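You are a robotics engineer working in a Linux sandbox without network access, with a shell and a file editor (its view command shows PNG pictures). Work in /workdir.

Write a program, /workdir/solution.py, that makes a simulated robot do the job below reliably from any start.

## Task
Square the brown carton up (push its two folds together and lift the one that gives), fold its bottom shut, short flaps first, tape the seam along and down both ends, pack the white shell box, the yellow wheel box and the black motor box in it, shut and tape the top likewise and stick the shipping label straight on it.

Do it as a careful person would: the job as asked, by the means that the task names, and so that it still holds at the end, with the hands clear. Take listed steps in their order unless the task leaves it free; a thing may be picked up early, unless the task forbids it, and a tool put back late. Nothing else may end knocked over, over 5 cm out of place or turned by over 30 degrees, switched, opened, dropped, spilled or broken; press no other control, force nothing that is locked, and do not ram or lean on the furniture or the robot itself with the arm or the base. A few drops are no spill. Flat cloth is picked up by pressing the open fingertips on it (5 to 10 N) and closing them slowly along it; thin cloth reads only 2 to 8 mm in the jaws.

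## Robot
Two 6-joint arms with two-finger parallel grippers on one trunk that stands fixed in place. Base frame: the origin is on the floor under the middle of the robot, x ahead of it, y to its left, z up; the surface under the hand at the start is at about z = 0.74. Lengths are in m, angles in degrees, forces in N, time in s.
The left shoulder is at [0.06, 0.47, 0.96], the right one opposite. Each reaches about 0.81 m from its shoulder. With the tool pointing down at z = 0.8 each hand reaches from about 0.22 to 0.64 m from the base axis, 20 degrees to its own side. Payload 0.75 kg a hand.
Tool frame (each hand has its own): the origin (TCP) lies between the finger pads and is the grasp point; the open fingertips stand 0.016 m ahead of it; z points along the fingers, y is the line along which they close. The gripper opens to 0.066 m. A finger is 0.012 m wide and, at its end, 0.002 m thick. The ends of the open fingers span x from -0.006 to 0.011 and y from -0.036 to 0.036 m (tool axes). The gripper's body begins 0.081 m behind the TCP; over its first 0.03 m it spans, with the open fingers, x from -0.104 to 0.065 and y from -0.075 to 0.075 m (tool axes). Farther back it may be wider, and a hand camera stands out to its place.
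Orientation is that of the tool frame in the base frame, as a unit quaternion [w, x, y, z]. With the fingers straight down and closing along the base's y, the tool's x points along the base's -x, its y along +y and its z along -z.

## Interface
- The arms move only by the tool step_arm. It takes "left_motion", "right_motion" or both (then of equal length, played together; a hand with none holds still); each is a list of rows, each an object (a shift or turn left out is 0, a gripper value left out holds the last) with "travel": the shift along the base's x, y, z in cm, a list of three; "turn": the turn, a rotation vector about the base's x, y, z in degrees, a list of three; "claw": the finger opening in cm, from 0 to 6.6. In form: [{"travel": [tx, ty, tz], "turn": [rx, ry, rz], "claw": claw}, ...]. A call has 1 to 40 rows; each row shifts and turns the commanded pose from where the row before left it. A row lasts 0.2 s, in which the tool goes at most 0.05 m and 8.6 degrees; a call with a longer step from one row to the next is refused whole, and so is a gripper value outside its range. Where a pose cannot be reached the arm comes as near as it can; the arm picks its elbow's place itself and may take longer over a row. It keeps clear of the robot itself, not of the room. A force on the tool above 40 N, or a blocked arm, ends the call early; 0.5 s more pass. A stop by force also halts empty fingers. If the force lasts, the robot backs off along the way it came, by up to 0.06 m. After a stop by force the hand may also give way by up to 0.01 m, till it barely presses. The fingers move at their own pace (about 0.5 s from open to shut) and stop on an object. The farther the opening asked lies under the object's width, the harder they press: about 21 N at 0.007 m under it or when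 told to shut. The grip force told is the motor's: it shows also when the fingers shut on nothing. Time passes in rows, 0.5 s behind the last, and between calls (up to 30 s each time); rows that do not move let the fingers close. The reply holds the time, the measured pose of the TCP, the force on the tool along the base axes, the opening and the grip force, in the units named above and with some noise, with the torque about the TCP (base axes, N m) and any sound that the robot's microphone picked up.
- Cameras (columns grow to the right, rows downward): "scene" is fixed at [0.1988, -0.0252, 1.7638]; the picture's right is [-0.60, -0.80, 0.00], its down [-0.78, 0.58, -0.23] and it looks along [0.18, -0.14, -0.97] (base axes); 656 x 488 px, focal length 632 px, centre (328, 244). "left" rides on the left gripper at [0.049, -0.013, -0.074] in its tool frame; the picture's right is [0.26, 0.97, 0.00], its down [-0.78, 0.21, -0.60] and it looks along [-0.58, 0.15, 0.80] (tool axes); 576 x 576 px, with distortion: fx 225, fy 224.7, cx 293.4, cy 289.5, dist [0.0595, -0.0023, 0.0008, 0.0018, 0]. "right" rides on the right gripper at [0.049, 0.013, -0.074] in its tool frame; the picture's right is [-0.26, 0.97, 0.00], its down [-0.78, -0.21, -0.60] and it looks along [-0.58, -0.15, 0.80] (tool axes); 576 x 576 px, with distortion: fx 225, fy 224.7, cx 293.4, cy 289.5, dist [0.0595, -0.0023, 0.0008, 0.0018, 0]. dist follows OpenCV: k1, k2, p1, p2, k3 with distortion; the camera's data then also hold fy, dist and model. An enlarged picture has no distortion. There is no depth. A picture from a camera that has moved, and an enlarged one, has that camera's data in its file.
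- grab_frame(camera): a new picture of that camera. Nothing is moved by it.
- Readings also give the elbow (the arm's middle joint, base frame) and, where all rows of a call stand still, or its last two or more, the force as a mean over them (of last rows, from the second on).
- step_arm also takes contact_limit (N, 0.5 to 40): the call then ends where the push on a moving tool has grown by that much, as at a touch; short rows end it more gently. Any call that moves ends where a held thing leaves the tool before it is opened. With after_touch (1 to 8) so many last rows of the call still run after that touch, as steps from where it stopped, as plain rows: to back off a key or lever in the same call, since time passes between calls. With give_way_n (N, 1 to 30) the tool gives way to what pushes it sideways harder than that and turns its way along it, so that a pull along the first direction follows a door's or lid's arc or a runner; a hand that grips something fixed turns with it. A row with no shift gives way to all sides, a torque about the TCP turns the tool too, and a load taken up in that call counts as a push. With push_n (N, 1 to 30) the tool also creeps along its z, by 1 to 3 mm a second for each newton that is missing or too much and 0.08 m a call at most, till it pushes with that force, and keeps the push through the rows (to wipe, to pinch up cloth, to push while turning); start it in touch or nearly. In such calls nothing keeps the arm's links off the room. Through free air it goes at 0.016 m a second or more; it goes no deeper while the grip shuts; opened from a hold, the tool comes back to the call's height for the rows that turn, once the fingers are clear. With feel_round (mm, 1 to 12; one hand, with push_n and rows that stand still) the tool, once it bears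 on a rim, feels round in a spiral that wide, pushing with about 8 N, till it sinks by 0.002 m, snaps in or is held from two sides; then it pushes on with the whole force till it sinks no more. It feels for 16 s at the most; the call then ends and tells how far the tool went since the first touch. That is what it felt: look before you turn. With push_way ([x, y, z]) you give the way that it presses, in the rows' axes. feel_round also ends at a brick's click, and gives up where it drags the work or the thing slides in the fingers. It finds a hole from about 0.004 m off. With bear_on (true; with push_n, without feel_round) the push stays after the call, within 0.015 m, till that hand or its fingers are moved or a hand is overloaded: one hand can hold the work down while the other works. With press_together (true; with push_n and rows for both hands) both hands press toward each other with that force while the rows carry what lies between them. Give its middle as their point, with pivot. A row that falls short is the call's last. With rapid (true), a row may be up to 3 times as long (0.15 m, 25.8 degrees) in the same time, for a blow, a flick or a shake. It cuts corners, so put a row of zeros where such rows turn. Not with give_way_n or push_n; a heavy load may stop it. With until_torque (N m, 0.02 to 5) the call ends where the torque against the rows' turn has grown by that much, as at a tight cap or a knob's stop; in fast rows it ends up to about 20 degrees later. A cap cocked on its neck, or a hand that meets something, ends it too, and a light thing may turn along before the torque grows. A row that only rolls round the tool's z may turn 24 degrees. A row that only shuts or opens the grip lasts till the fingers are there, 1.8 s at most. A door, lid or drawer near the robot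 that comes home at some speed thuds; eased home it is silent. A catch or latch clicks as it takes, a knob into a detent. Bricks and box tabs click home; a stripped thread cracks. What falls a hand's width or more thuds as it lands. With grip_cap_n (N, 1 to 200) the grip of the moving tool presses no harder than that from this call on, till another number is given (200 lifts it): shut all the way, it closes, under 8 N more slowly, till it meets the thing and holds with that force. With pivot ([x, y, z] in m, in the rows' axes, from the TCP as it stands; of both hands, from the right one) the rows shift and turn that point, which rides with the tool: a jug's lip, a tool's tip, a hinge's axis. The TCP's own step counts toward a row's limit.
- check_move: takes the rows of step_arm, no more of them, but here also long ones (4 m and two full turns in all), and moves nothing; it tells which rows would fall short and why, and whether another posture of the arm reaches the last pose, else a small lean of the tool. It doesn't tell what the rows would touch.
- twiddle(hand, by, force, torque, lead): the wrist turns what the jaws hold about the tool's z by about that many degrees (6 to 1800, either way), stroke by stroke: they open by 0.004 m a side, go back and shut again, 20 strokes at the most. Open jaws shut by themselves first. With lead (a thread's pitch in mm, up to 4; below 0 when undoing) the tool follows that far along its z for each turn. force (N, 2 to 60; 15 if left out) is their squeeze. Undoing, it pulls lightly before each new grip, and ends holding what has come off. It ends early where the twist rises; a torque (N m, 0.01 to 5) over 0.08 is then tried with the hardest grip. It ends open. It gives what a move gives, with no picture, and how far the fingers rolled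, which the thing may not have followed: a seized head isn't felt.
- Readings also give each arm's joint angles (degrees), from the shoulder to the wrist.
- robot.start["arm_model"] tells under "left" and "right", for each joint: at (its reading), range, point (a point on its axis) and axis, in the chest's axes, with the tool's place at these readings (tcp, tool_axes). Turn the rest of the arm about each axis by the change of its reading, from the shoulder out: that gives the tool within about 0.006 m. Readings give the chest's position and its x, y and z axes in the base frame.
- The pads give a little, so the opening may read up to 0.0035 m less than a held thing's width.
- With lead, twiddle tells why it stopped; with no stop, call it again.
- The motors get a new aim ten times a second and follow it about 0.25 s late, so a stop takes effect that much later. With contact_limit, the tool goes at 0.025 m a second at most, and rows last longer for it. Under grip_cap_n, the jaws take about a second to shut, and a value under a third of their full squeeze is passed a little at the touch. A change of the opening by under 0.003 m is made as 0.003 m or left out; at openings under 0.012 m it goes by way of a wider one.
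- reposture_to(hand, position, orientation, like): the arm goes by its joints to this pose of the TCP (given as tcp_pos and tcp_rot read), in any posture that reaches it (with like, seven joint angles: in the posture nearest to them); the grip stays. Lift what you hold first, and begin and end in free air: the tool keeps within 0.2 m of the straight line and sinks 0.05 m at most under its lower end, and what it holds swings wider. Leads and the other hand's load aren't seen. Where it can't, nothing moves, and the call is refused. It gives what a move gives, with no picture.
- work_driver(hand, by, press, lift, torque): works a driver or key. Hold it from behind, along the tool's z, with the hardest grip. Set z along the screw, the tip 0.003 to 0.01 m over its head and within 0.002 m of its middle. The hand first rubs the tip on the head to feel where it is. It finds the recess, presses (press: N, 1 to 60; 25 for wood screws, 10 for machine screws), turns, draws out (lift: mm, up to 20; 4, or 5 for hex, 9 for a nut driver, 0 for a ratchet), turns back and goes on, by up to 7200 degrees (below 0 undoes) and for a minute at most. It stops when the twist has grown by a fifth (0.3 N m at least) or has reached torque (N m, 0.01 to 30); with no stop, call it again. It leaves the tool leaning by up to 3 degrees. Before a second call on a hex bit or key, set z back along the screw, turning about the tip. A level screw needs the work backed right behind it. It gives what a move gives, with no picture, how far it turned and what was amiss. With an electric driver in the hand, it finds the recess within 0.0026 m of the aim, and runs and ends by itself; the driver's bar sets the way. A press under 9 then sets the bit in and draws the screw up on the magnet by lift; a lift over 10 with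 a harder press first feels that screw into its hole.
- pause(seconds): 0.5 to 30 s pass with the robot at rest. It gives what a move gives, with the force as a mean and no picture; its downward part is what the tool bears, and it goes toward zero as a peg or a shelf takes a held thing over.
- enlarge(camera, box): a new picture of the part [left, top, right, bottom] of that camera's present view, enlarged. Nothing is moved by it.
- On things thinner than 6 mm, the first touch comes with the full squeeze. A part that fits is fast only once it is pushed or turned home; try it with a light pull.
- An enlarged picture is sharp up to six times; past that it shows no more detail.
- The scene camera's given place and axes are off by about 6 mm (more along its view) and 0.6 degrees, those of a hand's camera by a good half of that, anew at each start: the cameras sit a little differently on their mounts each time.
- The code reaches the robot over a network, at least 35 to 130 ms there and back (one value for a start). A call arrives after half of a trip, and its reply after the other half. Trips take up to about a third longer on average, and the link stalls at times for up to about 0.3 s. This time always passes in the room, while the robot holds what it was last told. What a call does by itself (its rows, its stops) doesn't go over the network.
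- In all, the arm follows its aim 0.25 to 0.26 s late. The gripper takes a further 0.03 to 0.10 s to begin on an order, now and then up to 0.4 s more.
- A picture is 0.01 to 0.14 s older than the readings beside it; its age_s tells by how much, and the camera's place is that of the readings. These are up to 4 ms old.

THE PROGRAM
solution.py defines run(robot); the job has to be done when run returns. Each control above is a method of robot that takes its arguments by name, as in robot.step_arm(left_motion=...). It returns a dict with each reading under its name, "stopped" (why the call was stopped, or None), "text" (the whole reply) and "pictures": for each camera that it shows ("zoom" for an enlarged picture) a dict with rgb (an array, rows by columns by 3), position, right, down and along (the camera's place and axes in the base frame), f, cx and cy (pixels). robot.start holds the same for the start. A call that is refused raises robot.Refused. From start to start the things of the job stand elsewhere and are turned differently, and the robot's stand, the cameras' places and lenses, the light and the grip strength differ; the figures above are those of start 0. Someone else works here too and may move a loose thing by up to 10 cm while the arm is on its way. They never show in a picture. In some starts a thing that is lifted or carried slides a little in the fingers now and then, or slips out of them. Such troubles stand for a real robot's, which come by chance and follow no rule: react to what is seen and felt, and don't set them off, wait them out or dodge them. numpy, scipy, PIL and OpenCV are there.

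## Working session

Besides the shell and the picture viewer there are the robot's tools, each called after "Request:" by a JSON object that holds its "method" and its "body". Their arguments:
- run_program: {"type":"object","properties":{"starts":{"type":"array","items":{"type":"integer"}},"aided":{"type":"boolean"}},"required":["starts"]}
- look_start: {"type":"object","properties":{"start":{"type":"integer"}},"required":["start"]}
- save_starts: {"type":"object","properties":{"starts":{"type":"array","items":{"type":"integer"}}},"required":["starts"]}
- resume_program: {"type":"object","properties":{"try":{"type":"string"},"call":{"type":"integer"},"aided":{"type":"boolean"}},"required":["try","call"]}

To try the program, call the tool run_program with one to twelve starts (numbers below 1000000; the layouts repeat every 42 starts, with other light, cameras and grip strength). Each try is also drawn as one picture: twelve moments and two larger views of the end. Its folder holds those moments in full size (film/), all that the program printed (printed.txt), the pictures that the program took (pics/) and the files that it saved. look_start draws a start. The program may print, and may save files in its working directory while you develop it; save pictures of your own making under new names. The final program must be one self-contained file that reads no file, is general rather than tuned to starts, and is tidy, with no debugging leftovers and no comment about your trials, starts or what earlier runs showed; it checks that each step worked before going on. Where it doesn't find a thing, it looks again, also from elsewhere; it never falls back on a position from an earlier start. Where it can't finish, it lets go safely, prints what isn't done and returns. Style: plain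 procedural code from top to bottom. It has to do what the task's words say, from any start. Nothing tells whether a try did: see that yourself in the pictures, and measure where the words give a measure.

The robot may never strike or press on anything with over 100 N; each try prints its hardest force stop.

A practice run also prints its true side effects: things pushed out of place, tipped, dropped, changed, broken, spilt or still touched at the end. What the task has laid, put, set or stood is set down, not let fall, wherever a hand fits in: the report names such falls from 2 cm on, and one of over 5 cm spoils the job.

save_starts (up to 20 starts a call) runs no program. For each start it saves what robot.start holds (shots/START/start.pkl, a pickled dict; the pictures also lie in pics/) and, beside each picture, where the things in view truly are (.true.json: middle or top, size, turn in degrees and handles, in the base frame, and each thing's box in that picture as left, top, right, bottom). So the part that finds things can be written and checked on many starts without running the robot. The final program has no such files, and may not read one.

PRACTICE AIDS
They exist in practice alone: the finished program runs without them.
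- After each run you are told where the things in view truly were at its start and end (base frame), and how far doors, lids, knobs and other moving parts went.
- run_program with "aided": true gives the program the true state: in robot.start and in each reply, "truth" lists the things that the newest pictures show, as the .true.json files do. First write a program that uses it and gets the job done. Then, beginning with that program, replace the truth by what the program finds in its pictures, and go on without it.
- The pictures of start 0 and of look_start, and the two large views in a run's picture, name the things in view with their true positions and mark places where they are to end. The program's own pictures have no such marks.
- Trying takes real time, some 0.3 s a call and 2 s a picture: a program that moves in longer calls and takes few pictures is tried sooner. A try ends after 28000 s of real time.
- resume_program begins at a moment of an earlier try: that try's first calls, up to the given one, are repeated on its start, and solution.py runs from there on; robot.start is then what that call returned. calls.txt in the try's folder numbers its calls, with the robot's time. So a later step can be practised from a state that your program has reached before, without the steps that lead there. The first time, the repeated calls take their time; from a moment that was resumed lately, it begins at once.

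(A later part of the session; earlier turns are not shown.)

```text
truly, at the start (base frame, m): brown carton middle [0.43, -0.06, 0.742], turned -90.0 degrees; white shell box middle [0.3, 0.139, 0.774], turned 121.0 degrees; brown carton inside top [0.385, -0.06, 0.818], turned -90.0 degrees; yellow wheel box middle [0.41, 0.303, 0.755], turned -87.0 degrees; black motor box middle [0.432, 0.103, 0.758], turned 163.0 degrees; shipping label middle [0.508, 0.245, 0.815], turned -90.0 degrees; brown carton left bottom flap middle [0.345, -0.025, 0.748], turned to 0.0 degrees (shut 90.0, open 0.0); brown carton front bottom flap middle [0.341, -0.06, 0.742], turned to 0.0 degrees (shut 90.0, open 0.0); brown carton back bottom flap middle [0.341, -0.21, 0.751], turned to 0.0 degrees (shut 90.0, open 0.0); brown carton left wall middle [0.43, -0.025, 0.748], turned to 2.0 degrees (shut 90.0, open 0.0); brown carton back wall middle [0.43, -0.21, 0.751], turned to 178.0 degrees (shut 90.0, open 0.0); brown carton left top flap middle [0.515, -0.025, 0.748], turned to 0.0 degrees (shut 90.0, open 0.0); brown carton front top flap middle [0.519, -0.06, 0.742], turned to 0.0 degrees (shut 90.0, open 0.0); brown carton back top flap middle [0.519, -0.21, 0.751], turned to 0.0 degrees (shut 90.0, open 0.0); label feeder middle [0.546, 0.245, 0.777], turned -90.0 degrees
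truly, at the end (base frame, m): brown carton middle [0.296, -0.219, 0.792], turned 137.0 degrees; white shell box middle [0.318, -0.197, 0.781], turned -44.0 degrees; brown carton inside top [0.348, -0.163, 0.748], turned 137.0 degrees; yellow wheel box middle [0.349, -0.099, 0.762], turned -48.0 degrees; black motor box middle [0.406, -0.185, 0.765], turned 48.0 degrees; shipping label middle [0.38, -0.132, 0.845], turned -134.0 degrees; brown carton front top flap middle [0.322, -0.191, 0.843], turned to 90.1 degrees (shut 90.0, open 0.0); brown carton left top flap middle [0.403, -0.213, 0.839], turned to 89.8 degrees (shut 90.0, open 0.0); red tote middle [0.425, 0.52, 0.754], turned -90.0 degrees; red tape gun middle [0.441, -0.44, 0.769], turned 10.0 degrees; brown carton left wall middle [0.431, -0.24, 0.792], turned to 90.7 degrees (shut 90.0, open 0.0); brown carton back top flap middle [0.376, -0.136, 0.843], turned to 90.1 degrees (shut 90.0, open 0.0); brown carton right top flap middle [0.295, -0.113, 0.839], turned to 89.8 degrees (shut 90.0, open 0.0); gold trophy middle [0.305, -0.685, 0.777], turned -84.0 degrees; brown carton left bottom flap middle [0.403, -0.213, 0.745], turned to 89.7 degrees (shut 90.0, open 0.0); silver trophy middle [0.395, -0.685, 0.777], turned -99.0 degrees
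truly, parts that move: brown carton left bottom flap turns from 90 (shut) to 0 (open) degrees: 0 at the start, 0 to 107 on the way, 89.7 at the end; brown carton front bottom flap turns from 90 (shut) to 0 (open) degrees: 0 at the start, 0 to 90.3 on the way, 90 at the end; brown carton back bottom flap turns from 90 (shut) to 0 (open) degrees: 0 at the start, -9.1 to 90.4 on the way, 90 at the end; brown carton left wall turns from 90 (shut) to 0 (open) degrees: 2 at the start, 2 to 135 on the way, 90.7 at the end; brown carton back wall turns from 90 (shut) to 0 (open) degrees: 178 at the start, 45 to 178 on the way, 89.3 at the end; brown carton left top flap turns from 90 (shut) to 0 (open) degrees: 0 at the start, 0 to 106 on the way, 89.8 at the end; brown carton front top flap turns from 90 (shut) to 0 (open) degrees: 0 at the start, -99.1 to 90.4 on the way, 90.1 at the end; brown carton back top flap turns from 90 (shut) to 0 (open) degrees: 0 at the start, -95.5 to 90.3 on the way, 90.1 at the end
## END call 645 rss 359

start 83: the program ran to its end; ended at 1454 s after 922 calls; force stops 0; side effects: none; picture: runs/140_start83/film.png
truly, at the start (base frame, m): brown carton middle [0.466, -0.031, 0.742], turned -79.0 degrees; white shell box middle [0.493, 0.167, 0.774], turned -160.0 degrees; brown carton inside top [0.422, -0.039, 0.818], turned -79.0 degrees; yellow wheel box middle [0.351, 0.171, 0.755], turned 75.0 degrees; black motor box middle [0.397, 0.308, 0.758], turned -112.0 degrees; shipping label middle [0.543, 0.302, 0.815], turned -81.0 degrees; brown carton front bottom flap middle [0.379, -0.047, 0.742], turned to 0.0 degrees (shut 90.0, open 0.0); brown carton left bottom flap middle [0.376, -0.012, 0.748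], turned to 0.0 degrees (shut 90.0, open 0.0); brown carton back bottom flap middle [0.407, -0.195, 0.751], turned to 0.0 degrees (shut 90.0, open 0.0); brown carton left wall middle [0.46, 0.004, 0.748], turned to 2.0 degrees (shut 90.0, open 0.0); brown carton back wall middle [0.494, -0.178, 0.751], turned to 178.0 degrees (shut 90.0, open 0.0); brown carton left top flap middle [0.543, 0.019, 0.748], turned to 0.0 degrees (shut 90.0, open 0.0); brown carton front top flap middle [0.553, -0.014, 0.742], turned to 0.0 degrees (shut 90.0, open 0.0); label feeder middle [0.581, 0.307, 0.777], turned -81.0 degrees; brown carton back top flap middle [0.581, -0.162, 0.751], turned to 0.0 degrees (shut 90.0, open 0.0); red tote middle [0.475, 0.57, 0.754], turned -90.0 degrees
truly, at the end (base frame, m): brown carton middle [0.31, -0.199, 0.792], turned 134.0 degrees; white shell box middle [0.332, -0.177, 0.781], turned 134.0 degrees; brown carton inside top [0.365, -0.146, 0.748], turned 134.0 degrees; yellow wheel box middle [0.362, -0.088, 0.762], turned 134.0 degrees; shipping label middle [0.543, 0.302, 0.815], turned -81.0 degrees; brown carton right top flap middle [0.314, -0.092, 0.839], turned to 90.0 degrees (shut 90.0, open 0.0); brown carton back top flap middle [0.392, -0.117, 0.843], turned to 89.9 degrees (shut 90.0, open 0.0); brown carton left top flap middle [0.416, -0.198, 0.839], turned to 90.0 degrees (shut 90.0, open 0.0); brown carton front top flap middle [0.338, -0.173, 0.843], turned to 90.3 degrees (shut 90.0, open 0.0); brown carton back wall middle [0.419, -0.091, 0.792], turned to 90.9 degrees (shut 90.0, open 0.0); brown carton right wall middle [0.287, -0.065, 0.792], turned to 89.1 degrees (shut 90.0, open 0.0); brown carton left wall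 middle [0.442, -0.225, 0.792], turned to 89.1 degrees (shut 90.0, open 0.0); brown carton left bottom flap middle [0.416, -0.198, 0.745], turned to 89.7 degrees (shut 90.0, open 0.0); brown carton back bottom flap middle [0.392, -0.117, 0.742], turned to 90.0 degrees (shut 90.0, open 0.0); brown carton front bottom flap middle [0.338, -0.173, 0.742], turned to 90.0 degrees (shut 90.0, open 0.0); red tape gun middle [0.486, -0.396, 0.769], turned 19.0 degrees
truly, parts that move: brown carton front bottom flap turns from 90 (shut) to 0 (open) degrees: 0 at the start, 0 to 90.3 on the way, 90 at the end; brown carton left bottom flap turns from 90 (shut) to 0 (open) degrees: 0 at the start, 0 to 108.1 on the way, 89.7 at the end; brown carton back bottom flap turns from 90 (shut) to 0 (open) degrees: 0 at the start, -7.4 to 90.3 on the way, 90 at the end; brown carton left wall turns from 90 (shut) to 0 (open) degrees: 2 at the start, 2 to 135 on the way, 89.1 at the end; brown carton back wall turns from 90 (shut) to 0 (open) degrees: 178 at the start, 45 to 178 on the way, 90.9 at the end; brown carton left top flap turns from 90 (shut) to 0 (open) degrees: 0 at the start, -0.1 to 105.5 on the way, 90 at the end; brown carton front top flap turns from 90 (shut) to 0 (open) degrees: 0 at the start, -100.2 to 90.4 on the way, 90.3 at the end; brown carton back top flap turns from 90 (shut) to 0 (open) degrees: 0 at the start, -93.9 to 90.3 on the way, 89.9 at the end
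## END call 922 rss 358
```

```bash
cd /workdir; cut -c1-200 runs/140_start75/log.txt | tail -30; cat runs/140_start75/printed.txt | tail -5; echo ------; cut -c1-150 runs/140_start79/log.txt | wc; ls runs/140_start79
```

```text
   feeder [436 121 815] 10 q0.59 no truth 
   gun [311 -575 769] 7 q0.48 no truth 
   white [369 -19 773] 14 q0.44 no truth 
   yellow [236 -2 754] 94 q0.48 no truth 
   black [215 65 759] -55 q0.05 no truth 
   black [412 141 759] -57 q0.12 no truth 
   black [549 207 760] -55 q0.05 no truth 
   black [653 -112 760] -16 q0.09 no truth 
Stopped, as the black box can't be found. Not done: finding the things, making room, squaring the carton, standing it bottom up, shutting and taping the bottom, turning it over, packing the boxes, shu
## END call 78 rss 356
## END call 78 rss 356
------
    148    1229    6635
aims.pkl
calls.txt
film
film.png
live.txt
log.txt
pics
printed.txt
side.txt
solution.py
texts.txt
views
```

```bash
cd /workdir; cat dev/job.py; cat dev/b.sh dev/mk.sh; cat dev/x.py
```

```text
def get_bearings():
    pics = calibrate()
    rest(*HANDS)
    for hand in HANDS:
        reposture(hand, *REST[hand])
    pics += [sight(camera) for camera in ("scene", *HANDS)]
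    S.update(things={}, home=None, borrowed=False)
    for name in ("feeder", "gun", *BOX_SIZES):
        search(name, pics=pics)
    flat = carton_from([0.39, -0.2, TABLE + BOARD, -85, 2, *OPEN], True, OPEN)
    for turn in (0, 40, -40):
        if find_carton([flat], pics, (0.2, 0.24)):
            return
        pics += look_over(flat["middle"], turn)
    raise Trouble("the carton can't be found")


def move_box(name, goals, height, **options):
    """Takes a box to one of these goals, and again from wherever it is if it isn't seen there."""
    def arrived():
        return np.linalg.norm(S["things"][name]["centre"] - goals[0]["centre"]) < 0.025

    for _ in range(3):
        plan = take_box(name, goals, **options)
        if plan and put_box(*plan, height):
            S["things"][name] = solid(plan[2]["centre"], rot(UP, bearing(plan[2]["axes"][:, 0])), BOX_SIZES[name])
            if find(name, [sight(plan[0])]) and arrived():
                return
        search(name)
        if arrived():
            return
    raise Trouble(f"the {name} box can't be moved")


def parking(name):
    size = BOX_SIZES[name]
    centre = [*PARKING[name], PLATFORM["centre"][2] + (PLATFORM["size"][2] + size[2]) / 2]
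    return [solid(centre, rot(UP, yaw), size) for yaw in (90, -90)]


def clear_table():
    waiting = list(BOX_SIZES)
    while waiting:
        name = need(next((name for name in waiting if plan_move(name, parking(name))), None), "no box can be reached")
        move_box(name, parking(name), 0.96)
        waiting.remove(name)


def sheared(carton, shear):
    """The lying carton with its lowest wall where it is, and the next one at this angle."""
    middle = carton["middle"] + 0.075 * (cos(shear) - cos(carton["shear"])) * carton["axes"][:, 0]
    return {**carton, "middle": level(middle, TABLE + BOARD + 0.075 * sin(shear)), "shear": shear}


def place_flat():
    goal, yaw = place_for_squaring()
    enough = min(0.7, suits_squaring(goal, yaw) - 0.25)
    for _ in range(4):
        middle, along = S["carton"]["middle"], S["carton"]["axes"][:, 0]
        if np.linalg.norm(middle - goal) < 0.03 and suits_squaring(middle, bearing(along)) > enough:
            return
        rest("left")
        drag_flat(middle, along, goal, yaw)
        see_carton(expected(middle=level(goal, middle[2]), axes=rot(UP, yaw - bearing(along)) @ S["carton"]["axes"]))


def square():
    carton = see_carton()
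    for lowest in (2.7, 3.3, 2.1, 2.7, 3.3):
        if carton["shear"] < 10:
            place_flat()
        carton = S["carton"]
        square_up(carton["middle"], carton["axes"][:, 0], max(lowest, carton["shear"] - 1.5))
        carton = see_carton(*[sheared(carton, shear) for shear in (90, 70, 45, 2)])
        if carton["shear"] > 80:
            return
    raise Trouble("the carton doesn't stay square")


def stand(tall, side):
    upright = expected(middle=level(SPOT, TABLE + tall - 0.1265), axes=rot(UP, SEAM), lying=False, shear=86)
    for _ in range(3):
        carton = S["carton"]
        along, _, front = carton["axes"].T
        edge = carton["middle"] + 0.075 * cos(carton["shear"]) * along + (0.075 * sin(carton["shear"]) + 0.0018) * UP + 0.0505 * front
        edge += 0.076 * (cos(carton["flaps"][2]) * front - sin(carton["flaps"][2]) * UP)
        rest("left")
        states = [upright] if stand_up(edge, -front, tall, side) else [upright, carton]
        if not see_carton(*states)["lying"]:
            return
    raise Trouble("the carton can't be stood up")


def with_flaps(*angles):
    return [expected(flaps=np.array(flaps, float)) for flaps in angles]


def recentre():
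    """Slides the standing carton back to where both hands get at it, if it has strayed."""
    middle, seam = S["carton"]["middle"], standing()[1]
    goal = level(SPOT, middle[2])
    if np.linalg.norm(goal - middle) > 0.035 or seam @ heading(SEAM) < cos(12):
        slide(middle, seam, goal, heading(SEAM))
        see_carton(expected(middle=goal, axes=rot(UP, SEAM)), expected())


def fold_loose_flaps():
    """Folds the short flaps in and the long ones over them, hand by hand; tells whether that went through."""
    creased = crease_short_flaps(*standing())
    if min(see_carton(expected(flaps=CREASED if creased else OPEN, shear=90), expected())["flaps"][:2]) < 40:
        spread_flaps(*standing(), 22)
        return False
    if not catch_short_flaps(*standing()):
        return False
    for hand, states in (("right", ([88, 95, 56, 22], [85, 85, 25, 25])), ("left", ([90, 90, 24, 90],))):
        draw_out(hand, *standing())
        if not spot_carton(*with_flaps(*states), hands=[hand]):
            if hand == "right":
                back_out(*standing(), "left")
            return False
        fold_long_flap(hand, *standing())
    return True


def shut():
    """Shuts the flaps; tells whether the left hand now holds them all down."""
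    recentre()
    short, long = S["carton"]["flaps"].reshape(2, 2)
    if min(short) > 70 or min(short) > 40 and max(long) > 15:  # a long flap leans in so far only over the short ones
        fold_caught_flaps(*standing())
    elif not fold_loose_flaps():
        return False
    untrim("right")
    shift("right", 0.07 * UP - 0.04 * across(standing()[1]))
    return spot_carton(*with_flaps(SHUT, [90, 90, 90, 45]), hands=["right"]) and min(S["carton"]["flaps"]) > 75


def gun_place():
    return S["things"]["gun"]["centre"], S["things"]["gun"]["axes"][:, 0]


def gun_at(place, distance=0.035, degrees=21):
    return np.linalg.norm(gun_place()[0] - place[0]) < distance and gun_place()[1] @ place[1] > cos(degrees)


def gun_seen():
    """Looks down on the gun's last known place; tells whether it lies about there."""
    p, R = gun_hold(*gun_place())
    travel({"right": (p + 0.12 * UP, R, 0.05)}, 1.05)
    return find("gun", [sight("right")])


def bring_gun_home():
    """Checks that the gun lies where it was taken from, and fetches it from wherever it has fallen instead."""
    for _ in range(4):
        S["things"].update(solids_of("gun", [*S["home"][0], bearing(S["home"][1])]))
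        if gun_seen() and gun_at(S["home"]):
            S["borrowed"] = False
            return
        name = search("fallen gun", "overturned gun")
        retrieve_gun(name, S["home"])
        del S["things"][name]
    raise Trouble("the gun doesn't stay in the hand")


def fetch_gun():
    """Takes the gun where two looks agree that it lies; tells whether the right hand holds it."""
    for _ in range(5):
        place = gun_place()
        if not gun_seen() or S["borrowed"] and not gun_at(S["home"], 0.1, 25):
            break
        if gun_at(place, 0.025, 10):
            if not S["borrowed"] and not (S["home"] and gun_at(S["home"])):
                S["home"] = gun_place()
            S["borrowed"] = True
            if take_gun(*gun_place()):
                return True
    if S["borrowed"]:
        bring_gun_home()
    else:
        search("gun")
    return False


def tape():
    """Tapes the shut flaps and puts the gun back; tells whether the strip lies as it should."""
    if not fetch_gun():
        return False
    rim, seam = standing()
    whole = lay_tape(rim, seam)
    S["things"]["tape"] = solid(rim + 0.003 * UP, S["carton"]["axes"], (0.23, 0.04, 0.006))
    return_gun(*S["home"])
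    try:
        bring_gun_home()
    except Trouble as why:
        print(f"The gun isn't put back, as {why}.")
    return whole and spot_carton(*with_flaps(SHUT)) and tape_seen()


def seal():
    for _ in range(4):
        if shut() and tape():
            return
        let_go()
        see_carton(*with_flaps(SHUT, CAUGHT, CREASED, OPEN))
    raise Trouble("the carton doesn't stay shut")


def let_go():
    """Lifts both hands off the work."""
    untrim(*HANDS)
    follow({hand: [(within_reach(hand, p + 0.08 * UP, R), R)] for hand, (p, R) in S["aim"].items()}, speed=0.08)


def turn_over():
    goal = np.array([0.382, -0.118, TABLE + 0.0785])
    del S["things"]["tape"]
    lay_over(*standing(), goal)
    see_carton(expected(middle=goal, axes=rot(UP, SEAM) @ rot([1, 0, 0], 90), flaps=OPEN, far=SHUT, lying=True))
    stand(0.177, 1)


def pack():
    spread_flaps(*standing(), 100)
    see_carton(expected(flaps=np.array([0, 0, -45, -45])))
    for name in BERTHS:
        rim, seam = standing()
        move_box(name, berths(name, rim, seam), 1.0, hands=["right"], obstacles=boards(rim, seam, -max(S["carton"]["flaps"][2:])))
        see_carton()
    for _ in range(4):
        long_flaps = S["carton"]["flaps"][2:]
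        if min(long_flaps) < -18:
            raise_flaps(*standing(), long_flaps)
        elif max(long_flaps) > 0:  # it would block the short flaps
            spread_flaps(*standing(), 20)
        else:
            break
        see_carton(*with_flaps([0, 0, -6, -6], S["carton"]["flaps"]))


def fetch_label(middle):
    for _ in range(4):
        if not find("feeder", look(S["things"]["feeder"]["centre"], 0.22, 30, 1.0, left=180)):
            search("feeder")
            continue
        label = S["things"]["feeder"]
        R = pitched(25, label["axes"][:, 0])
        travel({"left": (label["centre"] - 0.07 * label["axes"][:, 0] + 0.012 * UP - R @ TIP, R, 0.03),
                "right": viewpoint("right", middle, -90, 0.24, 35)})
        if unmoved("feeder", [sight("left")]):
            return take_label(label)
    raise Trouble("the label can't be taken")


def label_seen(middle):
    return any(find("label", look(middle, 0.24, 42, 0.95, left=side, right=-side)) for side in (110, 60))


def stick_label():
    for _ in range(3):
        rim, seam = standing()
        middle = rim + 0.042 * across(seam) + 0.0035 * UP
        fetch_label(middle)
        lay_label(middle, seam, 0)
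        S["things"]["label"] = solid(middle, S["carton"]["axes"], LABEL)
        if label_seen(middle):
            rest("left")
            press_label(level(S["things"]["label"]["centre"], middle[2]), seam)
            return need(label_seen(middle), "the label has come off")
        see_carton()
    raise Trouble("the label doesn't stay on the carton")


def withdraw():
    """Puts down what is held and takes both hands clear."""
    let_go()
    if S.get("borrowed") and holds_gun():
        return_gun(*S["home"])
    claws(left=0.066, right=0.066)
    rest(*HANDS)


def run(robot):
    steps = [("finding the things", get_bearings), ("making room", clear_table), ("squaring the carton", square),
             ("standing it bottom up", lambda: stand(0.253, -1)), ("shutting and taping the bottom", seal),
             ("turning it over", turn_over), ("packing the boxes", pack), ("shutting and taping the top", seal),
             ("sticking the label on", stick_label)]
    begin(robot)
    try:
        while steps:
            steps[0][1]()
            steps.pop(0)
    except (Trouble, robot.Refused) as why:
        print(f"Stopped, as {why}. Not done: {', '.join(name for name, _ in steps)}.")
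    withdraw()
#!/bin/bash
cd /workdir; bash dev/mk.sh core kin plan close cal look fit boxes flat shapes find tape flip pack label job dbg spy x
#!/bin/bash
# usage: mk.sh parts...   -> solution.py
cd /workdir; out=solution.py; : > $out
for p in "$@"; do cat dev/$p.py >> $out; echo >> $out; done
python3 -c "import ast;ast.parse(open('/workdir/solution.py').read())"
TAIL=1; LIMIT=1400
```

```bash
cd /workdir; cut -c1-130 runs/140_start79/log.txt; cat runs/140_start79/printed.txt | tail -3
```

```text
   feeder [531 254 816] -6 q0.50 no truth 
   gun [350 -476 770] 7 q0.51 no truth 
   white [346 113 774] -28 q0.45 no truth 
   yellow [378 236 755] -21 q0.50 no truth 
   black [566 59 759] -66 q0.43 no truth 
   lie [404 -175 746] -81.2 th2 [0 -1 -1 0] q[46]
## MARK get_bearings call 37 t=51.6
   white [347 113 774] -28 q0.59 no truth moved [0 0 0]
   white [-86 -3 866] -90 q0.63 no truth moved [-3 -3 -1]
   yellow [378 236 756] -21 q0.56 no truth moved [0 0 0]
   yellow [8 45 850] -90 q0.52 no truth moved [2 0 2]
   black [567 57 757] -66 q0.53 no truth moved [1 -2 -2]
   black [10 -67 849] -90 q0.41 no truth moved [4 -2 -2]
## MARK clear_table call 80 t=145.2
   lie [404 -176 747] -81.1 th1 [0 -1 -1 0] q[38]
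   lie [375 -109 746] -91.1 th1 [0 0 -1 0] q[36]
## MARK place_flat call 100 t=179.2
## MARK square_up call 115 t=220.3
   lie [376 -116 745] -89.8 th2 [1 0 0 0] q[20 18 21 42]
   lie [376 -103 747] -94.6 th1 [0 0 0 0] q[38]
## MARK place_flat call 135 t=255.6
## MARK square_up call 150 t=296.8
   lie [377 -69 745] -94.7 th1 [0 1 0 0] q[18 17 18 39]
   lie [376 -108 747] -94.4 th1 [0 1 0 -1] q[38]
## MARK place_flat call 166 t=324.3
## MARK square_up call 180 t=365.6
   lie [377 -31 818] -93.9 th91 [0 0 1 2] q[45 26 12 15]
## MARK square call 185 t=371.9
## MARK stand_up True call 198 t=401.7
   std [378 -152 869] -46.1 th79 [0 -2 2 -5] q[36]
## MARK stand call 203 t=409.3
## MARK crease_short_flaps True call 209 t=420.2
   std [379 -152 867] -45.8 th88 [57 57 1 -9] q[38 29]
## MARK catch_short_flaps True call 229 t=443.1
   std [381 -158 866] -45.6 th87 [87 96 55 22] q[37 29]
   std [376 -150 867] -44.2 th93 [90 89 26 91] q[35]
   std [375 -152 867] -43.6 th92 [90 90 90 89] q[43 35]
## MARK shut True call 268 t=495.8
   gun [350 -475 770] 7 q0.61 no truth moved [0 1 0]
## MARK fetch_gun True call 282 t=530.0
   wall 1 50 [-40 44 0]
   wall 1 50 [-10 16 0]
## MARK tape_far_end call 299 t=548.2
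## MARK tape_top call 327 t=578.0
   wall -1 -78 [-2 0 3]
   GUN NOT SEEN q0.13
Taping broken off: the gun has turned in the jaws.
  !! call 345 heard: snap
## MARK lay_tape False call 346 t=605.1
   gun [355 -479 770] 11 q0.61 no truth moved [4 -4 0]
## MARK bring_gun_home call 361 t=637.7
   std [375 -150 868] -43.9 th92 [90 90 90 89] q[40 28 28 27]
   std [376 -149 867] -43.8 th92 [89 90 90 90] q[40 35]
## MARK shut True call 396 t=688.2
   gun [355 -479 770] 11 q0.61 no truth moved [0 0 0]
## MARK fetch_gun True call 410 t=723.1
   wall 1 50 [-40 46 3]
   wall 1 50 [-10 18 3]
## MARK tape_far_end call 427 t=741.2
## MARK tape_top call 455 t=770.7
   wall -1 -78 [-2 0 3]
   wall -1 -78 [-24 29 3]
  !! call 482 heard: snap
## MARK lay_tape True call 483 t=805.2
   gun [355 -473 770] 10 q0.61 no truth moved [5 3 0]
## MARK bring_gun_home call 499 t=838.7
   std [376 -148 867] -44.0 th92 [90 89 90 89] q[38]
   tape [79 77 74 76 78 87 83]
## MARK seal call 511 t=855.7
  !! call 520 stopped in row 29 (right hand): the force on the tool passed its limit at 40 N (the readings are from after the stop
## MARK lay_over call 523 t=884.7
   lie [413 -116 818] -46.7 th88 [0 1 -1 3] q[44]
## MARK stand_up True call 543 t=921.0
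   std [369 -145 796] -45.0 th88 [1 0 -10 -1] q[38]
## MARK stand call 548 t=926.9
## MARK turn_over call 548 t=926.9
   std [367 -146 793] -44.4 th88 [1 0 -49 -49] q[42]
   white [-85 -4 867] -90 q0.65 no truth moved [0 -1 1]
   white [333 -181 782] -44 q0.54 no truth moved [-8 -8 -5]
   std [367 -146 794] -44.4 th87 [1 1 -48 -49] q[39]
   yellow [8 43 850] -90 q0.56 no truth moved [0 -2 1]
   yellow [367 -88 763] 128 q0.53 no truth moved [3 -2 -3]
   std [367 -146 793] -44.4 th87 [1 0 -49 -49] q[39]
   black [10 -65 851] -89 q0.48 no truth moved [0 2 2]
   black [423 -169 766] -138 q0.53 no truth moved [-1 -1 -6]
   std [367 -146 794] -44.4 th87 [1 0 -49 -49] q[39]
## MARK raise_flaps call 629 t=1082.0
   std [366 -150 795] -44.2 th88 [1 0 -8 -6] q[37 24]
## MARK pack call 634 t=1089.4
## MARK crease_short_flaps True call 641 t=1102.0
   std [364 -152 794] -43.1 th87 [56 56 -7 -6] q[42 30]
## MARK catch_short_flaps True call 660 t=1125.1
   std [366 -152 793] -42.7 th87 [89 96 59 14] q[32 25]
   std [366 -152 793] -42.6 th88 [90 90 17 91] q[39]
   std [367 -153 792] -42.4 th88 [90 89 89 88] q[46 36]
## MARK shut True call 703 t=1181.7
   gun [355 -473 770] 11 q0.61 no truth moved [0 0 0]
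## MARK fetch_gun True call 719 t=1217.3
   wall 1 50 [-40 42 0]
   wall 1 50 [-10 12 0]
## MARK tape_far_end call 736 t=1236.1
## MARK tape_top call 764 t=1264.4
   wall -1 -76 [-2 0 3]
   GUN NOT SEEN q0.19
Taping broken off: the gun has turned in the jaws.
  !! call 782 heard: snap
## MARK lay_tape False call 783 t=1291.8
   gun [356 -479 770] 10 q0.61 no truth moved [6 -3 1]
## MARK bring_gun_home call 798 t=1324.0
   std [365 -151 793] -43.0 th88 [90 90 89 90] q[42 24 26 27]
   std [368 -152 793] -44.4 th88 [90 90 90 90] q[41 36]
## MARK shut True call 835 t=1375.6
   gun [356 -479 770] 10 q0.62 no truth moved [0 0 0]
## MARK fetch_gun True call 848 t=1408.7
  !! call 849 heard: thud / stopped in row 8 (right hand): the held thing left the tool; the commanded pose is now the measured on
   GUN NOT SEEN q0.05
Taping broken off: the gun has slipped.
## MARK lay_tape False call 855 t=1426.4
   gun [365 -502 769] -3 q0.10 no truth moved [15 -26 -1]
SEARCH ('fallen gun', 'overturned gun')
   overturned gun [646 -528 764] 176 q0.42 no truth 
   overturned gun [646 -529 761] 175 q0.52 no truth moved [0 -1 -3]
## MARK retrieve_gun call 892 t=1517.1
   gun [344 -479 770] 20 q0.59 no truth moved [-7 -4 1]
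## MARK bring_gun_home call 896 t=1526.1
   std [365 -146 793] -44.8 th88 [90 90 89 90] q[43 24 24 27]
Traceback (most recent call last):
  File "solution.py", line 2298, in run
    body()
    ~~~~^^
  File "solution.py", line 2267, in body
    def body(): _run(S["robot"])
                ~~~~^^^^^^^^^^^^
  File "solution.py", line 2155, in run
    steps[0][1]()
    ~~~~~~~~~~~^^
  File "solution.py", line 2435, in g
    S["step"]=tag or S.get("step"); r=f(*a,**k); mark(name+(" %s"%r if isinstance(r,(bool,np.bool_)) else "")); return r
                                      ~^^^^^^^^
  File "solution.py", line 2066, in seal
    if shut() and tape():
       ~~~~^^
  File "solution.py", line 2434, in g
    if S["last"]["t"]>globals().get("LIMIT",1500) and name in("shut","square_up","move_box"): raise SystemError("out of time")
                                                                                              ^^^^^^^^^^^^^^^^^^^^^^^^^^^^^^^^
SystemError: out of time

## END call 902 rss 355
## END call 902 rss 355
```

```bash
cd /workdir; cut -c1-130 runs/140_start83/log.txt; cat runs/140_start83/printed.txt | tail -3
```

```text
   feeder [540 301 817] 9 q0.55 no truth 
   gun [398 -427 770] 7 q0.53 no truth 
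   white [491 166 774] 21 q0.52 no truth 
   yellow [350 170 756] 75 q0.48 no truth 
   black [395 307 757] 69 q0.40 no truth 
   lie [479 -105 746] -79.2 th1 [0 -1 -1 0] q[11 47]
## MARK get_bearings call 37 t=55.8
   white [492 165 776] 21 q0.65 no truth moved [1 -1 2]
   white [-82 -3 869] -90 q0.66 no truth moved [1 -3 2]
   yellow [350 169 757] 75 q0.54 no truth moved [0 -1 1]
   yellow [5 43 851] -90 q0.58 no truth moved [-1 -2 3]
   black [395 307 756] 69 q0.52 no truth moved [0 -1 -1]
   black [5 -68 851] -89 q0.43 no truth moved [-1 -3 0]
## MARK clear_table call 78 t=162.2
   lie [479 -105 746] -79.1 th2 [0 -1 -1 0] q[46]
   lie [370 -62 746] -87.2 th1 [0 -1 -1 0] q[45]
## MARK place_flat call 98 t=196.7
## MARK square_up call 112 t=237.5
   lie [366 11 819] -86.4 th90 [1 2 -1 -1] q[43 39 11 11]
## MARK square call 117 t=243.8
## MARK stand_up True call 129 t=274.0
   std [380 -155 869] -45.9 th78 [-1 1 1 -4] q[37]
## MARK stand call 134 t=281.4
## MARK crease_short_flaps True call 141 t=293.4
   std [376 -154 868] -47.2 th91 [57 56 -1 -5] q[36 22]
## MARK catch_short_flaps True call 159 t=314.2
   NOT FOUND [376 -154 868] -47.2 th91 [57 56 -1 -5] q[24 19 24 19]
   NOT FOUND [376 -154 868] -47.2 th91 [57 56 -1 -5] q[20 15 9 9]
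## MARK shut False call 172 t=347.2
   std [389 -127 867] -31.3 th90 [82 84 24 22] q[24 28 24 14 26 38]
## MARK slide call 186 t=377.5
   std [384 -130 867] -33.2 th90 [82 84 24 22] q[37 37]
   std [389 -125 866] -33.7 th89 [90 90 91 89] q[48 38]
## MARK shut True call 221 t=422.9
   gun [399 -425 770] 7 q0.60 no truth moved [1 2 -1]
## MARK fetch_gun True call 236 t=454.9
   wall 1 50 [-40 42 0]
   wall 1 50 [-10 12 0]
## MARK tape_far_end call 252 t=471.4
## MARK tape_top call 280 t=501.6
   wall -1 -78 [-2 0 4]
   wall -1 -78 [-24 0 9]
   wall -1 -78 [-24 0 11]
   wall -1 -78 [-15 0 11]
   wall -1 -78 [-24 0 11]
  !! call 358 heard: snap
## MARK lay_tape True call 359 t=575.7
   gun [403 -435 770] 18 q0.60 no truth moved [4 -10 0]
## MARK bring_gun_home call 375 t=608.9
   std [391 -122 868] -33.8 th89 [90 90 90 90] q[34]
   tape [82 84 85 84 81 0 87]
   tape [82 84 85 84 81 0 87]
   std [391 -122 868] -33.9 th89 [90 91 91 89] q[35 27 24 27]
   std [390 -123 866] -33.7 th89 [90 90 89 89] q[44 43]
## MARK shut True call 427 t=674.5
   gun [403 -435 770] 18 q0.60 no truth moved [0 0 0]
## MARK fetch_gun True call 440 t=705.4
   wall 1 50 [-40 42 0]
   wall 1 50 [-10 12 0]
## MARK tape_far_end call 455 t=721.5
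## MARK tape_top call 483 t=751.4
   wall -1 -78 [-2 0 7]
   wall -1 -78 [-24 31 2]
  !! call 508 heard: snap
## MARK lay_tape True call 509 t=783.8
   gun [407 -435 770] 18 q0.60 no truth moved [9 -10 0]
## MARK bring_gun_home call 523 t=815.6
   std [391 -122 868] -34.0 th89 [90 90 91 90] q[36]
   tape [82 85 84 84 82 82 86]
## MARK seal call 534 t=831.7
## MARK lay_over call 543 t=858.1
   lie [384 -117 819] -45.5 th91 [1 0 -1 3] q[43]
## MARK stand_up True call 563 t=894.3
   std [369 -147 796] -45.2 th91 [0 1 -10 2] q[40]
## MARK stand call 568 t=900.1
## MARK turn_over call 568 t=900.1
   std [367 -150 794] -44.6 th91 [0 1 -46 -50] q[44]
   white [-81 0 867] -91 q0.66 no truth moved [1 4 -3]
   white [338 -181 783] -45 q0.54 no truth moved [-3 -5 -4]
   std [367 -150 795] -44.6 th91 [1 1 -46 -50] q[41]
   yellow [6 47 849] -90 q0.60 no truth moved [1 3 -2]
   yellow [364 -91 764] 135 q0.52 no truth moved [0 -2 -3]
   std [367 -150 794] -44.6 th91 [0 1 -46 -50] q[41]
   black [6 -63 848] -90 q0.54 no truth moved [1 5 -3]
   black [426 -170 766] -137 q0.46 no truth moved [1 1 -5]
   std [367 -150 794] -44.6 th91 [0 1 -46 -50] q[40]
## MARK raise_flaps call 649 t=1054.5
   std [363 -153 795] -45.3 th91 [0 1 -10 -3] q[37 26]
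## MARK pack call 654 t=1062.1
## MARK crease_short_flaps True call 661 t=1074.7
   std [361 -151 794] -46.2 th91 [57 55 -9 -5] q[38 29]
## MARK catch_short_flaps True call 680 t=1096.9
   std [364 -151 791] -45.5 th92 [86 97 57 30] q[31 28]
   std [363 -152 792] -45.1 th91 [90 89 17 91] q[40]
   std [364 -151 792] -45.2 th90 [91 90 90 91] q[47 34]
## MARK shut True call 721 t=1151.3
   gun [408 -435 770] 18 q0.60 no truth moved [0 0 0]
## MARK fetch_gun True call 734 t=1183.4
   wall 1 50 [-40 41 2]
   wall 1 50 [-10 12 4]
## MARK tape_far_end call 754 t=1204.7
## MARK tape_top call 784 t=1234.1
   wall -1 -76 [-2 7 9]
   GUN NOT SEEN q0.22
Taping broken off: the gun has turned in the jaws.
  !! call 800 heard: snap
## MARK lay_tape False call 801 t=1259.0
   gun [407 -439 770] 20 q0.60 no truth moved [9 -14 0]
## MARK bring_gun_home call 818 t=1292.6
   std [364 -152 794] -45.5 th90 [90 89 90 86] q[34 26 27 27]
   std [366 -150 792] -45.5 th91 [90 89 90 90] q[43 37]
## MARK shut True call 854 t=1341.9
   gun [407 -439 770] 20 q0.61 no truth moved [0 0 0]
## MARK fetch_gun True call 868 t=1374.3
   wall 1 50 [-40 43 2]
  !! call 886 heard: snap, rip
   wall 1 50 [-36 33 4]
   wall 1 50 [-32 0 9]
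Taping broken off: the tape doesn't take.
  !! call 899 heard: snap
## MARK lay_tape False call 900 t=1411.0
   gun [404 -439 770] 19 q0.61 no truth moved [5 -14 1]
## MARK bring_gun_home call 916 t=1442.2
   std [364 -145 794] -45.9 th91 [90 90 90 88] q[35 25 26 25]
Traceback (most recent call last):
  File "solution.py", line 2298, in run
    body()
    ~~~~^^
  File "solution.py", line 2267, in body
    def body(): _run(S["robot"])
                ~~~~^^^^^^^^^^^^
  File "solution.py", line 2155, in run
    steps[0][1]()
    ~~~~~~~~~~~^^
  File "solution.py", line 2435, in g
    S["step"]=tag or S.get("step"); r=f(*a,**k); mark(name+(" %s"%r if isinstance(r,(bool,np.bool_)) else "")); return r
                                      ~^^^^^^^^
  File "solution.py", line 2066, in seal
    if shut() and tape():
       ~~~~^^
  File "solution.py", line 2434, in g
    if S["last"]["t"]>globals().get("LIMIT",1500) and name in("shut","square_up","move_box"): raise SystemError("out of time")
                                                                                              ^^^^^^^^^^^^^^^^^^^^^^^^^^^^^^^^
SystemError: out of time

## END call 922 rss 358
## END call 922 rss 358
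```

```bash
cd /workdir; cat dev/find.py; ls runs/140_start75/views runs/140_start75/pics
```

```text
NEAR, WIDE = [0.004, 0.004, 0.002, 2], [0.009, 0.009, 0.002, 5]  # how far a guess may be off in place and bearing
HEIGHTS = {"feeder": 0.075, "white": 0.034, "yellow": 0.015, "black": 0.018,  # of their middles, on the table
           "gun": 0.029, "fallen gun": 0.029, "overturned gun": 0.021}
BEARINGS = {"feeder": range(-45, 46, 4), "white": range(-90, 90, 4), "yellow": range(-90, 90, 5), "black": range(-90, 90, 6),
            "gun": range(-48, 49, 4), "fallen gun": range(0, 360, 4), "overturned gun": range(0, 360, 4)}
LEFT_PART, RIGHT_PART = (np.array([0.43, 0.12, TABLE]), (0.24, 0.27)), (np.array([0.38, -0.4, TABLE]), (0.2, 0.36))
PLATFORM_PART, GUN_PART = (np.array([0.02, 0.0, 0.833]), (0.15, 0.25)), (np.array([0.45, -0.45, TABLE]), (0.26, 0.3))
SURE = 0.3  # the least match at which a thing counts as seen


def clearest(shape, x, pics):
    return sorted(pics, key=lambda pic: -len(traced(shape, x, [], pic)[0]))[:5]


def locate(shape, centre, span, yaws, pics):
    """Where within that span of the centre a shape matches the pictures best, and how well."""
    guesses = candidates(shape, centre, span, yaws, pics)
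    return max((fit(shape, x, NEAR, clearest(shape, x, pics)) for x in guesses), key=lambda found: found[1])


def refit(shape, guess, pics, spread=WIDE):
    return fit(shape, fit(shape, guess, spread, pics)[0], np.array(spread) * 0.4, pics)


def accept(name, x, quality):
    if quality > SURE:
        S["things"].update(solids_of(name, x))
    return quality > SURE


def find(name, pics):
    """Measures where a thing lies, in the neighbourhood of its last known place; tells whether it is there."""
    shape, guess = shape_of(name), numbers_of(S["things"][name])
    x, quality = refit(shape, guess, pics)
    if quality < SURE + 0.08 or "gun" in name:  # the gun's round roll matches at any bearing
        yaws = guess[3] + np.array(BEARINGS.get(name, range(-30, 31, 4)))
        x, quality = max((x, quality), locate(shape, guess[:3], (0.13, 0.13), yaws, pics), key=lambda found: found[1])
    return accept(name, x, quality)


def unmoved(name, pics):
    """Whether a thing still lies where it was last seen."""
    guess = numbers_of(S["things"][name])
    x, quality = fit(shape_of(name), guess, NEAR, pics)
    return quality > 0.19 and np.linalg.norm(x[:3] - guess[:3]) < 0.013


def look_over(target, turn):
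    """Pictures of a part of the table, from above and from three sides."""
    hand, side = ("left", 130) if target[1] > -0.1 else ("right", -130)
    rest(*HANDS)
    return [sight("scene")] + [look(target, 0.38, 28, 1.08, **{hand: side + turn + step})[0] for step in (-60, 0, 60)]


def haunts(name):
    """The parts of the scene in which a thing may lie."""
    if name in BOX_SIZES and "carton" in S:
        floor = [] if S["carton"]["lying"] else [(level(S["carton"]["middle"], FLOOR), (0.08, 0.08))]
        return [LEFT_PART, PLATFORM_PART, RIGHT_PART] + floor
    return [RIGHT_PART if name == "gun" else GUN_PART if "gun" in name else LEFT_PART]


def search(*names, pics=None):
    """Looks for a thing, which goes by one of these names, wherever it may lie, and again from elsewhere; tells which name fits."""
    for offset, turn in ((0, 0), (0.14, 30), (-0.14, -30), (0, 60)):
        found = []
        for centre, span in haunts(names[0]):
            views = pics or look_over(centre + offset * heading(90), turn)
            found += [(name, *locate(shape_of(name), centre + HEIGHTS[name] * UP, span, BEARINGS[name], views)) for name in names]
        name, x, quality = max(found, key=lambda one: one[2])
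        if accept(name, x, quality):
            return name
        pics = None
    raise Trouble(f"the {names[0]}{' box' * (name in BOX_SIZES)} can't be found")


def fit_carton(guess, pics):
    """The carton's state, near a guess of it, that matches the pictures best; and how well it does."""
    shape, spread = carton_shape(guess), np.array([0.018, 0.018, 0.003, 6, 5, *np.where(guess["flaps"] < 89, 7, 2)])
    if guess["shear"] < 10:
        spread[4:] = 1
    x, quality = refit(shape, carton_numbers(guess), clearest(shape, carton_numbers(guess), pics), spread)
    return carton_from(x, guess["lying"], guess["far"]), quality


def find_carton(guesses, pics, span=(0.12, 0.12)):
    """Measures how the carton stands, which one of the guesses tells roughly, likeliest first; tells whether it was found."""
    doubts = [0] + [0.03] * len(guesses[1:])
    found = [(*fit_carton(guess, pics), doubt) for guess, doubt in zip(guesses, doubts)]
    sure = 0.32 if min(guess["shear"] for guess in guesses) < 10 else 0.255
    for guess, doubt in zip(guesses, doubts):
        if max(quality - doubt for _, quality, doubt in found) < sure + 0.04:
            numbers = carton_numbers(guess)
            x, _ = locate(carton_shape(guess), numbers[:3], span, numbers[3] + np.arange(-42, 43, 3), pics)
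            found.append((*fit_carton(carton_from(np.r_[x, numbers[4:]], guess["lying"], guess["far"]), pics), doubt))
    carton, quality, _ = max(found, key=lambda one: one[1] - one[2])
    if quality > sure:
        S["carton"] = carton
    return quality > sure


def look_at_carton(carton, turn, hands=HANDS):
    middle = carton["middle"]
    view = (middle, 0.36, 32, 1.0) if carton["lying"] else (middle + 0.0505 * UP, 0.3, 42, middle[2] + 0.19)
    return look(*view, **{hand: 90 + turn if hand == "left" else -90 - turn for hand in hands})


def spot_carton(*guesses, hands=HANDS):
    """Looks at the carton, and again from elsewhere; tells whether it was found in one of these states."""
    pics = []
    for turn in (20 * guesses[0]["lying"], 55, -30):
        pics += look_at_carton(guesses[0], turn, hands)
        if len(pics) > 1 and find_carton(guesses, pics):
            return True
    return False


def see_carton(*guesses):
    """The carton, found as it was or in one of these states: where it is expected, or else anywhere."""
    guesses = guesses or [S["carton"]]
    for turn in (0, 40):
        if spot_carton(*guesses) or find_carton(guesses, look_over(guesses[0]["middle"], turn), (0.2, 0.2)):
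            return S["carton"]
    raise Trouble("the carton can't be found")


def expected(**changes):
    return {**S["carton"], **changes}


def standing():
    """The middle of the standing carton's rim, and the way that its seam runs."""
    return S["carton"]["middle"] + 0.0505 * UP, S["carton"]["axes"][:, 0]


def tape_contrast(pics):
    """How much more orange than the board beside it the seam looks, at spots along it and down both ends."""
    (rim, seam), bodies = standing(), wired(carton_boards(S["carton"]))[1]
    spots = [(x, 0.005) for x in (-0.09, -0.045, 0, 0.045, 0.09)] + [(-0.118, -0.021), (0.118, -0.021)]
    crosswise = np.outer([-0.05, -0.009, 0.009, 0.05], rot(UP, S["carton"]["shear"]) @ seam)
    contrast = np.zeros(len(spots))
    for (k, (x, height)), pic in itertools.product(enumerate(spots), pics):
        points = rim + x * seam + height * UP + crosswise
        pixels = np.float32(project(pic, points))[None]
        if cv2.remap(pic["mask"], pixels, None, cv2.INTER_NEAREST).all() and not hidden(pic["position"], points, bodies).any():
            colours = np.log(cv2.remap(cv2.blur(pic["rgb"], (3, 3)), pixels, None, cv2.INTER_LINEAR)[0] + 10.0)
            orange = colours[:, 0] - colours[:, 2]
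            contrast[k] = max(contrast[k], orange[1:3].min() - orange[[0, 3]].mean())
    return contrast


def tape_seen():
    """Whether a strip runs along the seam and down both ends."""
    rim, seam = standing()
    pics = [sight(hand) for hand in HANDS]
    for turn in (0, 25):
        travel({hand: viewpoint(hand, rim + 0.11 * out, bearing(out) + turn, 0.24, 48) for hand, out in zip(HANDS, (-seam, seam))},
               rim[2] + 0.12)
        pics += [sight(hand) for hand in HANDS]
        if tape_contrast(pics).min() > 0.08:
            return True
    return False


def see_gun():
    """Measures how the gun sits in the right hand; tells whether it was seen there."""
    (p, R), (handle, axes) = pose("right"), S["gun"]

    def seated(x):
        turned = from_rotvec(x[3:]) @ axes
        return handle + x[:3] + 0.05 * (axes - turned)[:, 0], turned

    def shape(x):
        return gun_shape(p + R @ seated(x)[0], R @ seated(x)[1])

    pic = sight("right")
    for wider in (1, 2, 3):
        x, quality = refit(shape, np.zeros(6), [pic], wider * np.array([0.004, 0.0015, 0.004, 2, 3, 3]))
        if quality > SURE:
            S["gun"] = seated(x)
            return True
    return False
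runs/140_start75/pics:
000_left.json
000_left.png
000_right.json
000_right.png
000_scene.json
000_scene.png
002_left.json
002_left.png
003_right.json
003_right.png
005_left.json
005_left.png
006_right.json
006_right.png
009_left.json
009_left.png
010_right.json
010_right.png
012_left.json
012_left.png
013_right.json
013_right.png
016_left.json
016_left.png
017_right.json
017_right.png
019_left.json
019_left.png
020_right.json
020_right.png
023_left.json
023_left.png
024_right.json
024_right.png
026_left.json
026_left.png
027_right.json
027_right.png
029_left.json
029_left.png
031_right.json
031_right.png
032_scene.json
032_scene.png
033_zoom.json
033_zoom.png
040_scene.json
040_scene.png
041_left.json
041_left.png
042_right.json
042_right.png
043_scene.json
043_scene.png
048_left.json
048_left.png
050_left.json
050_left.png
055_left.json
055_left.png
059_scene.json
059_scene.png
064_left.json
064_left.png
066_left.json
066_left.png
070_left.json
070_left.png
075_scene.json
075_scene.png
078_left.json
078_left.png
082_left.json
082_left.png
086_left.json
086_left.png
091_scene.json
091_scene.png

runs/140_start75/views:
001.pkl
```

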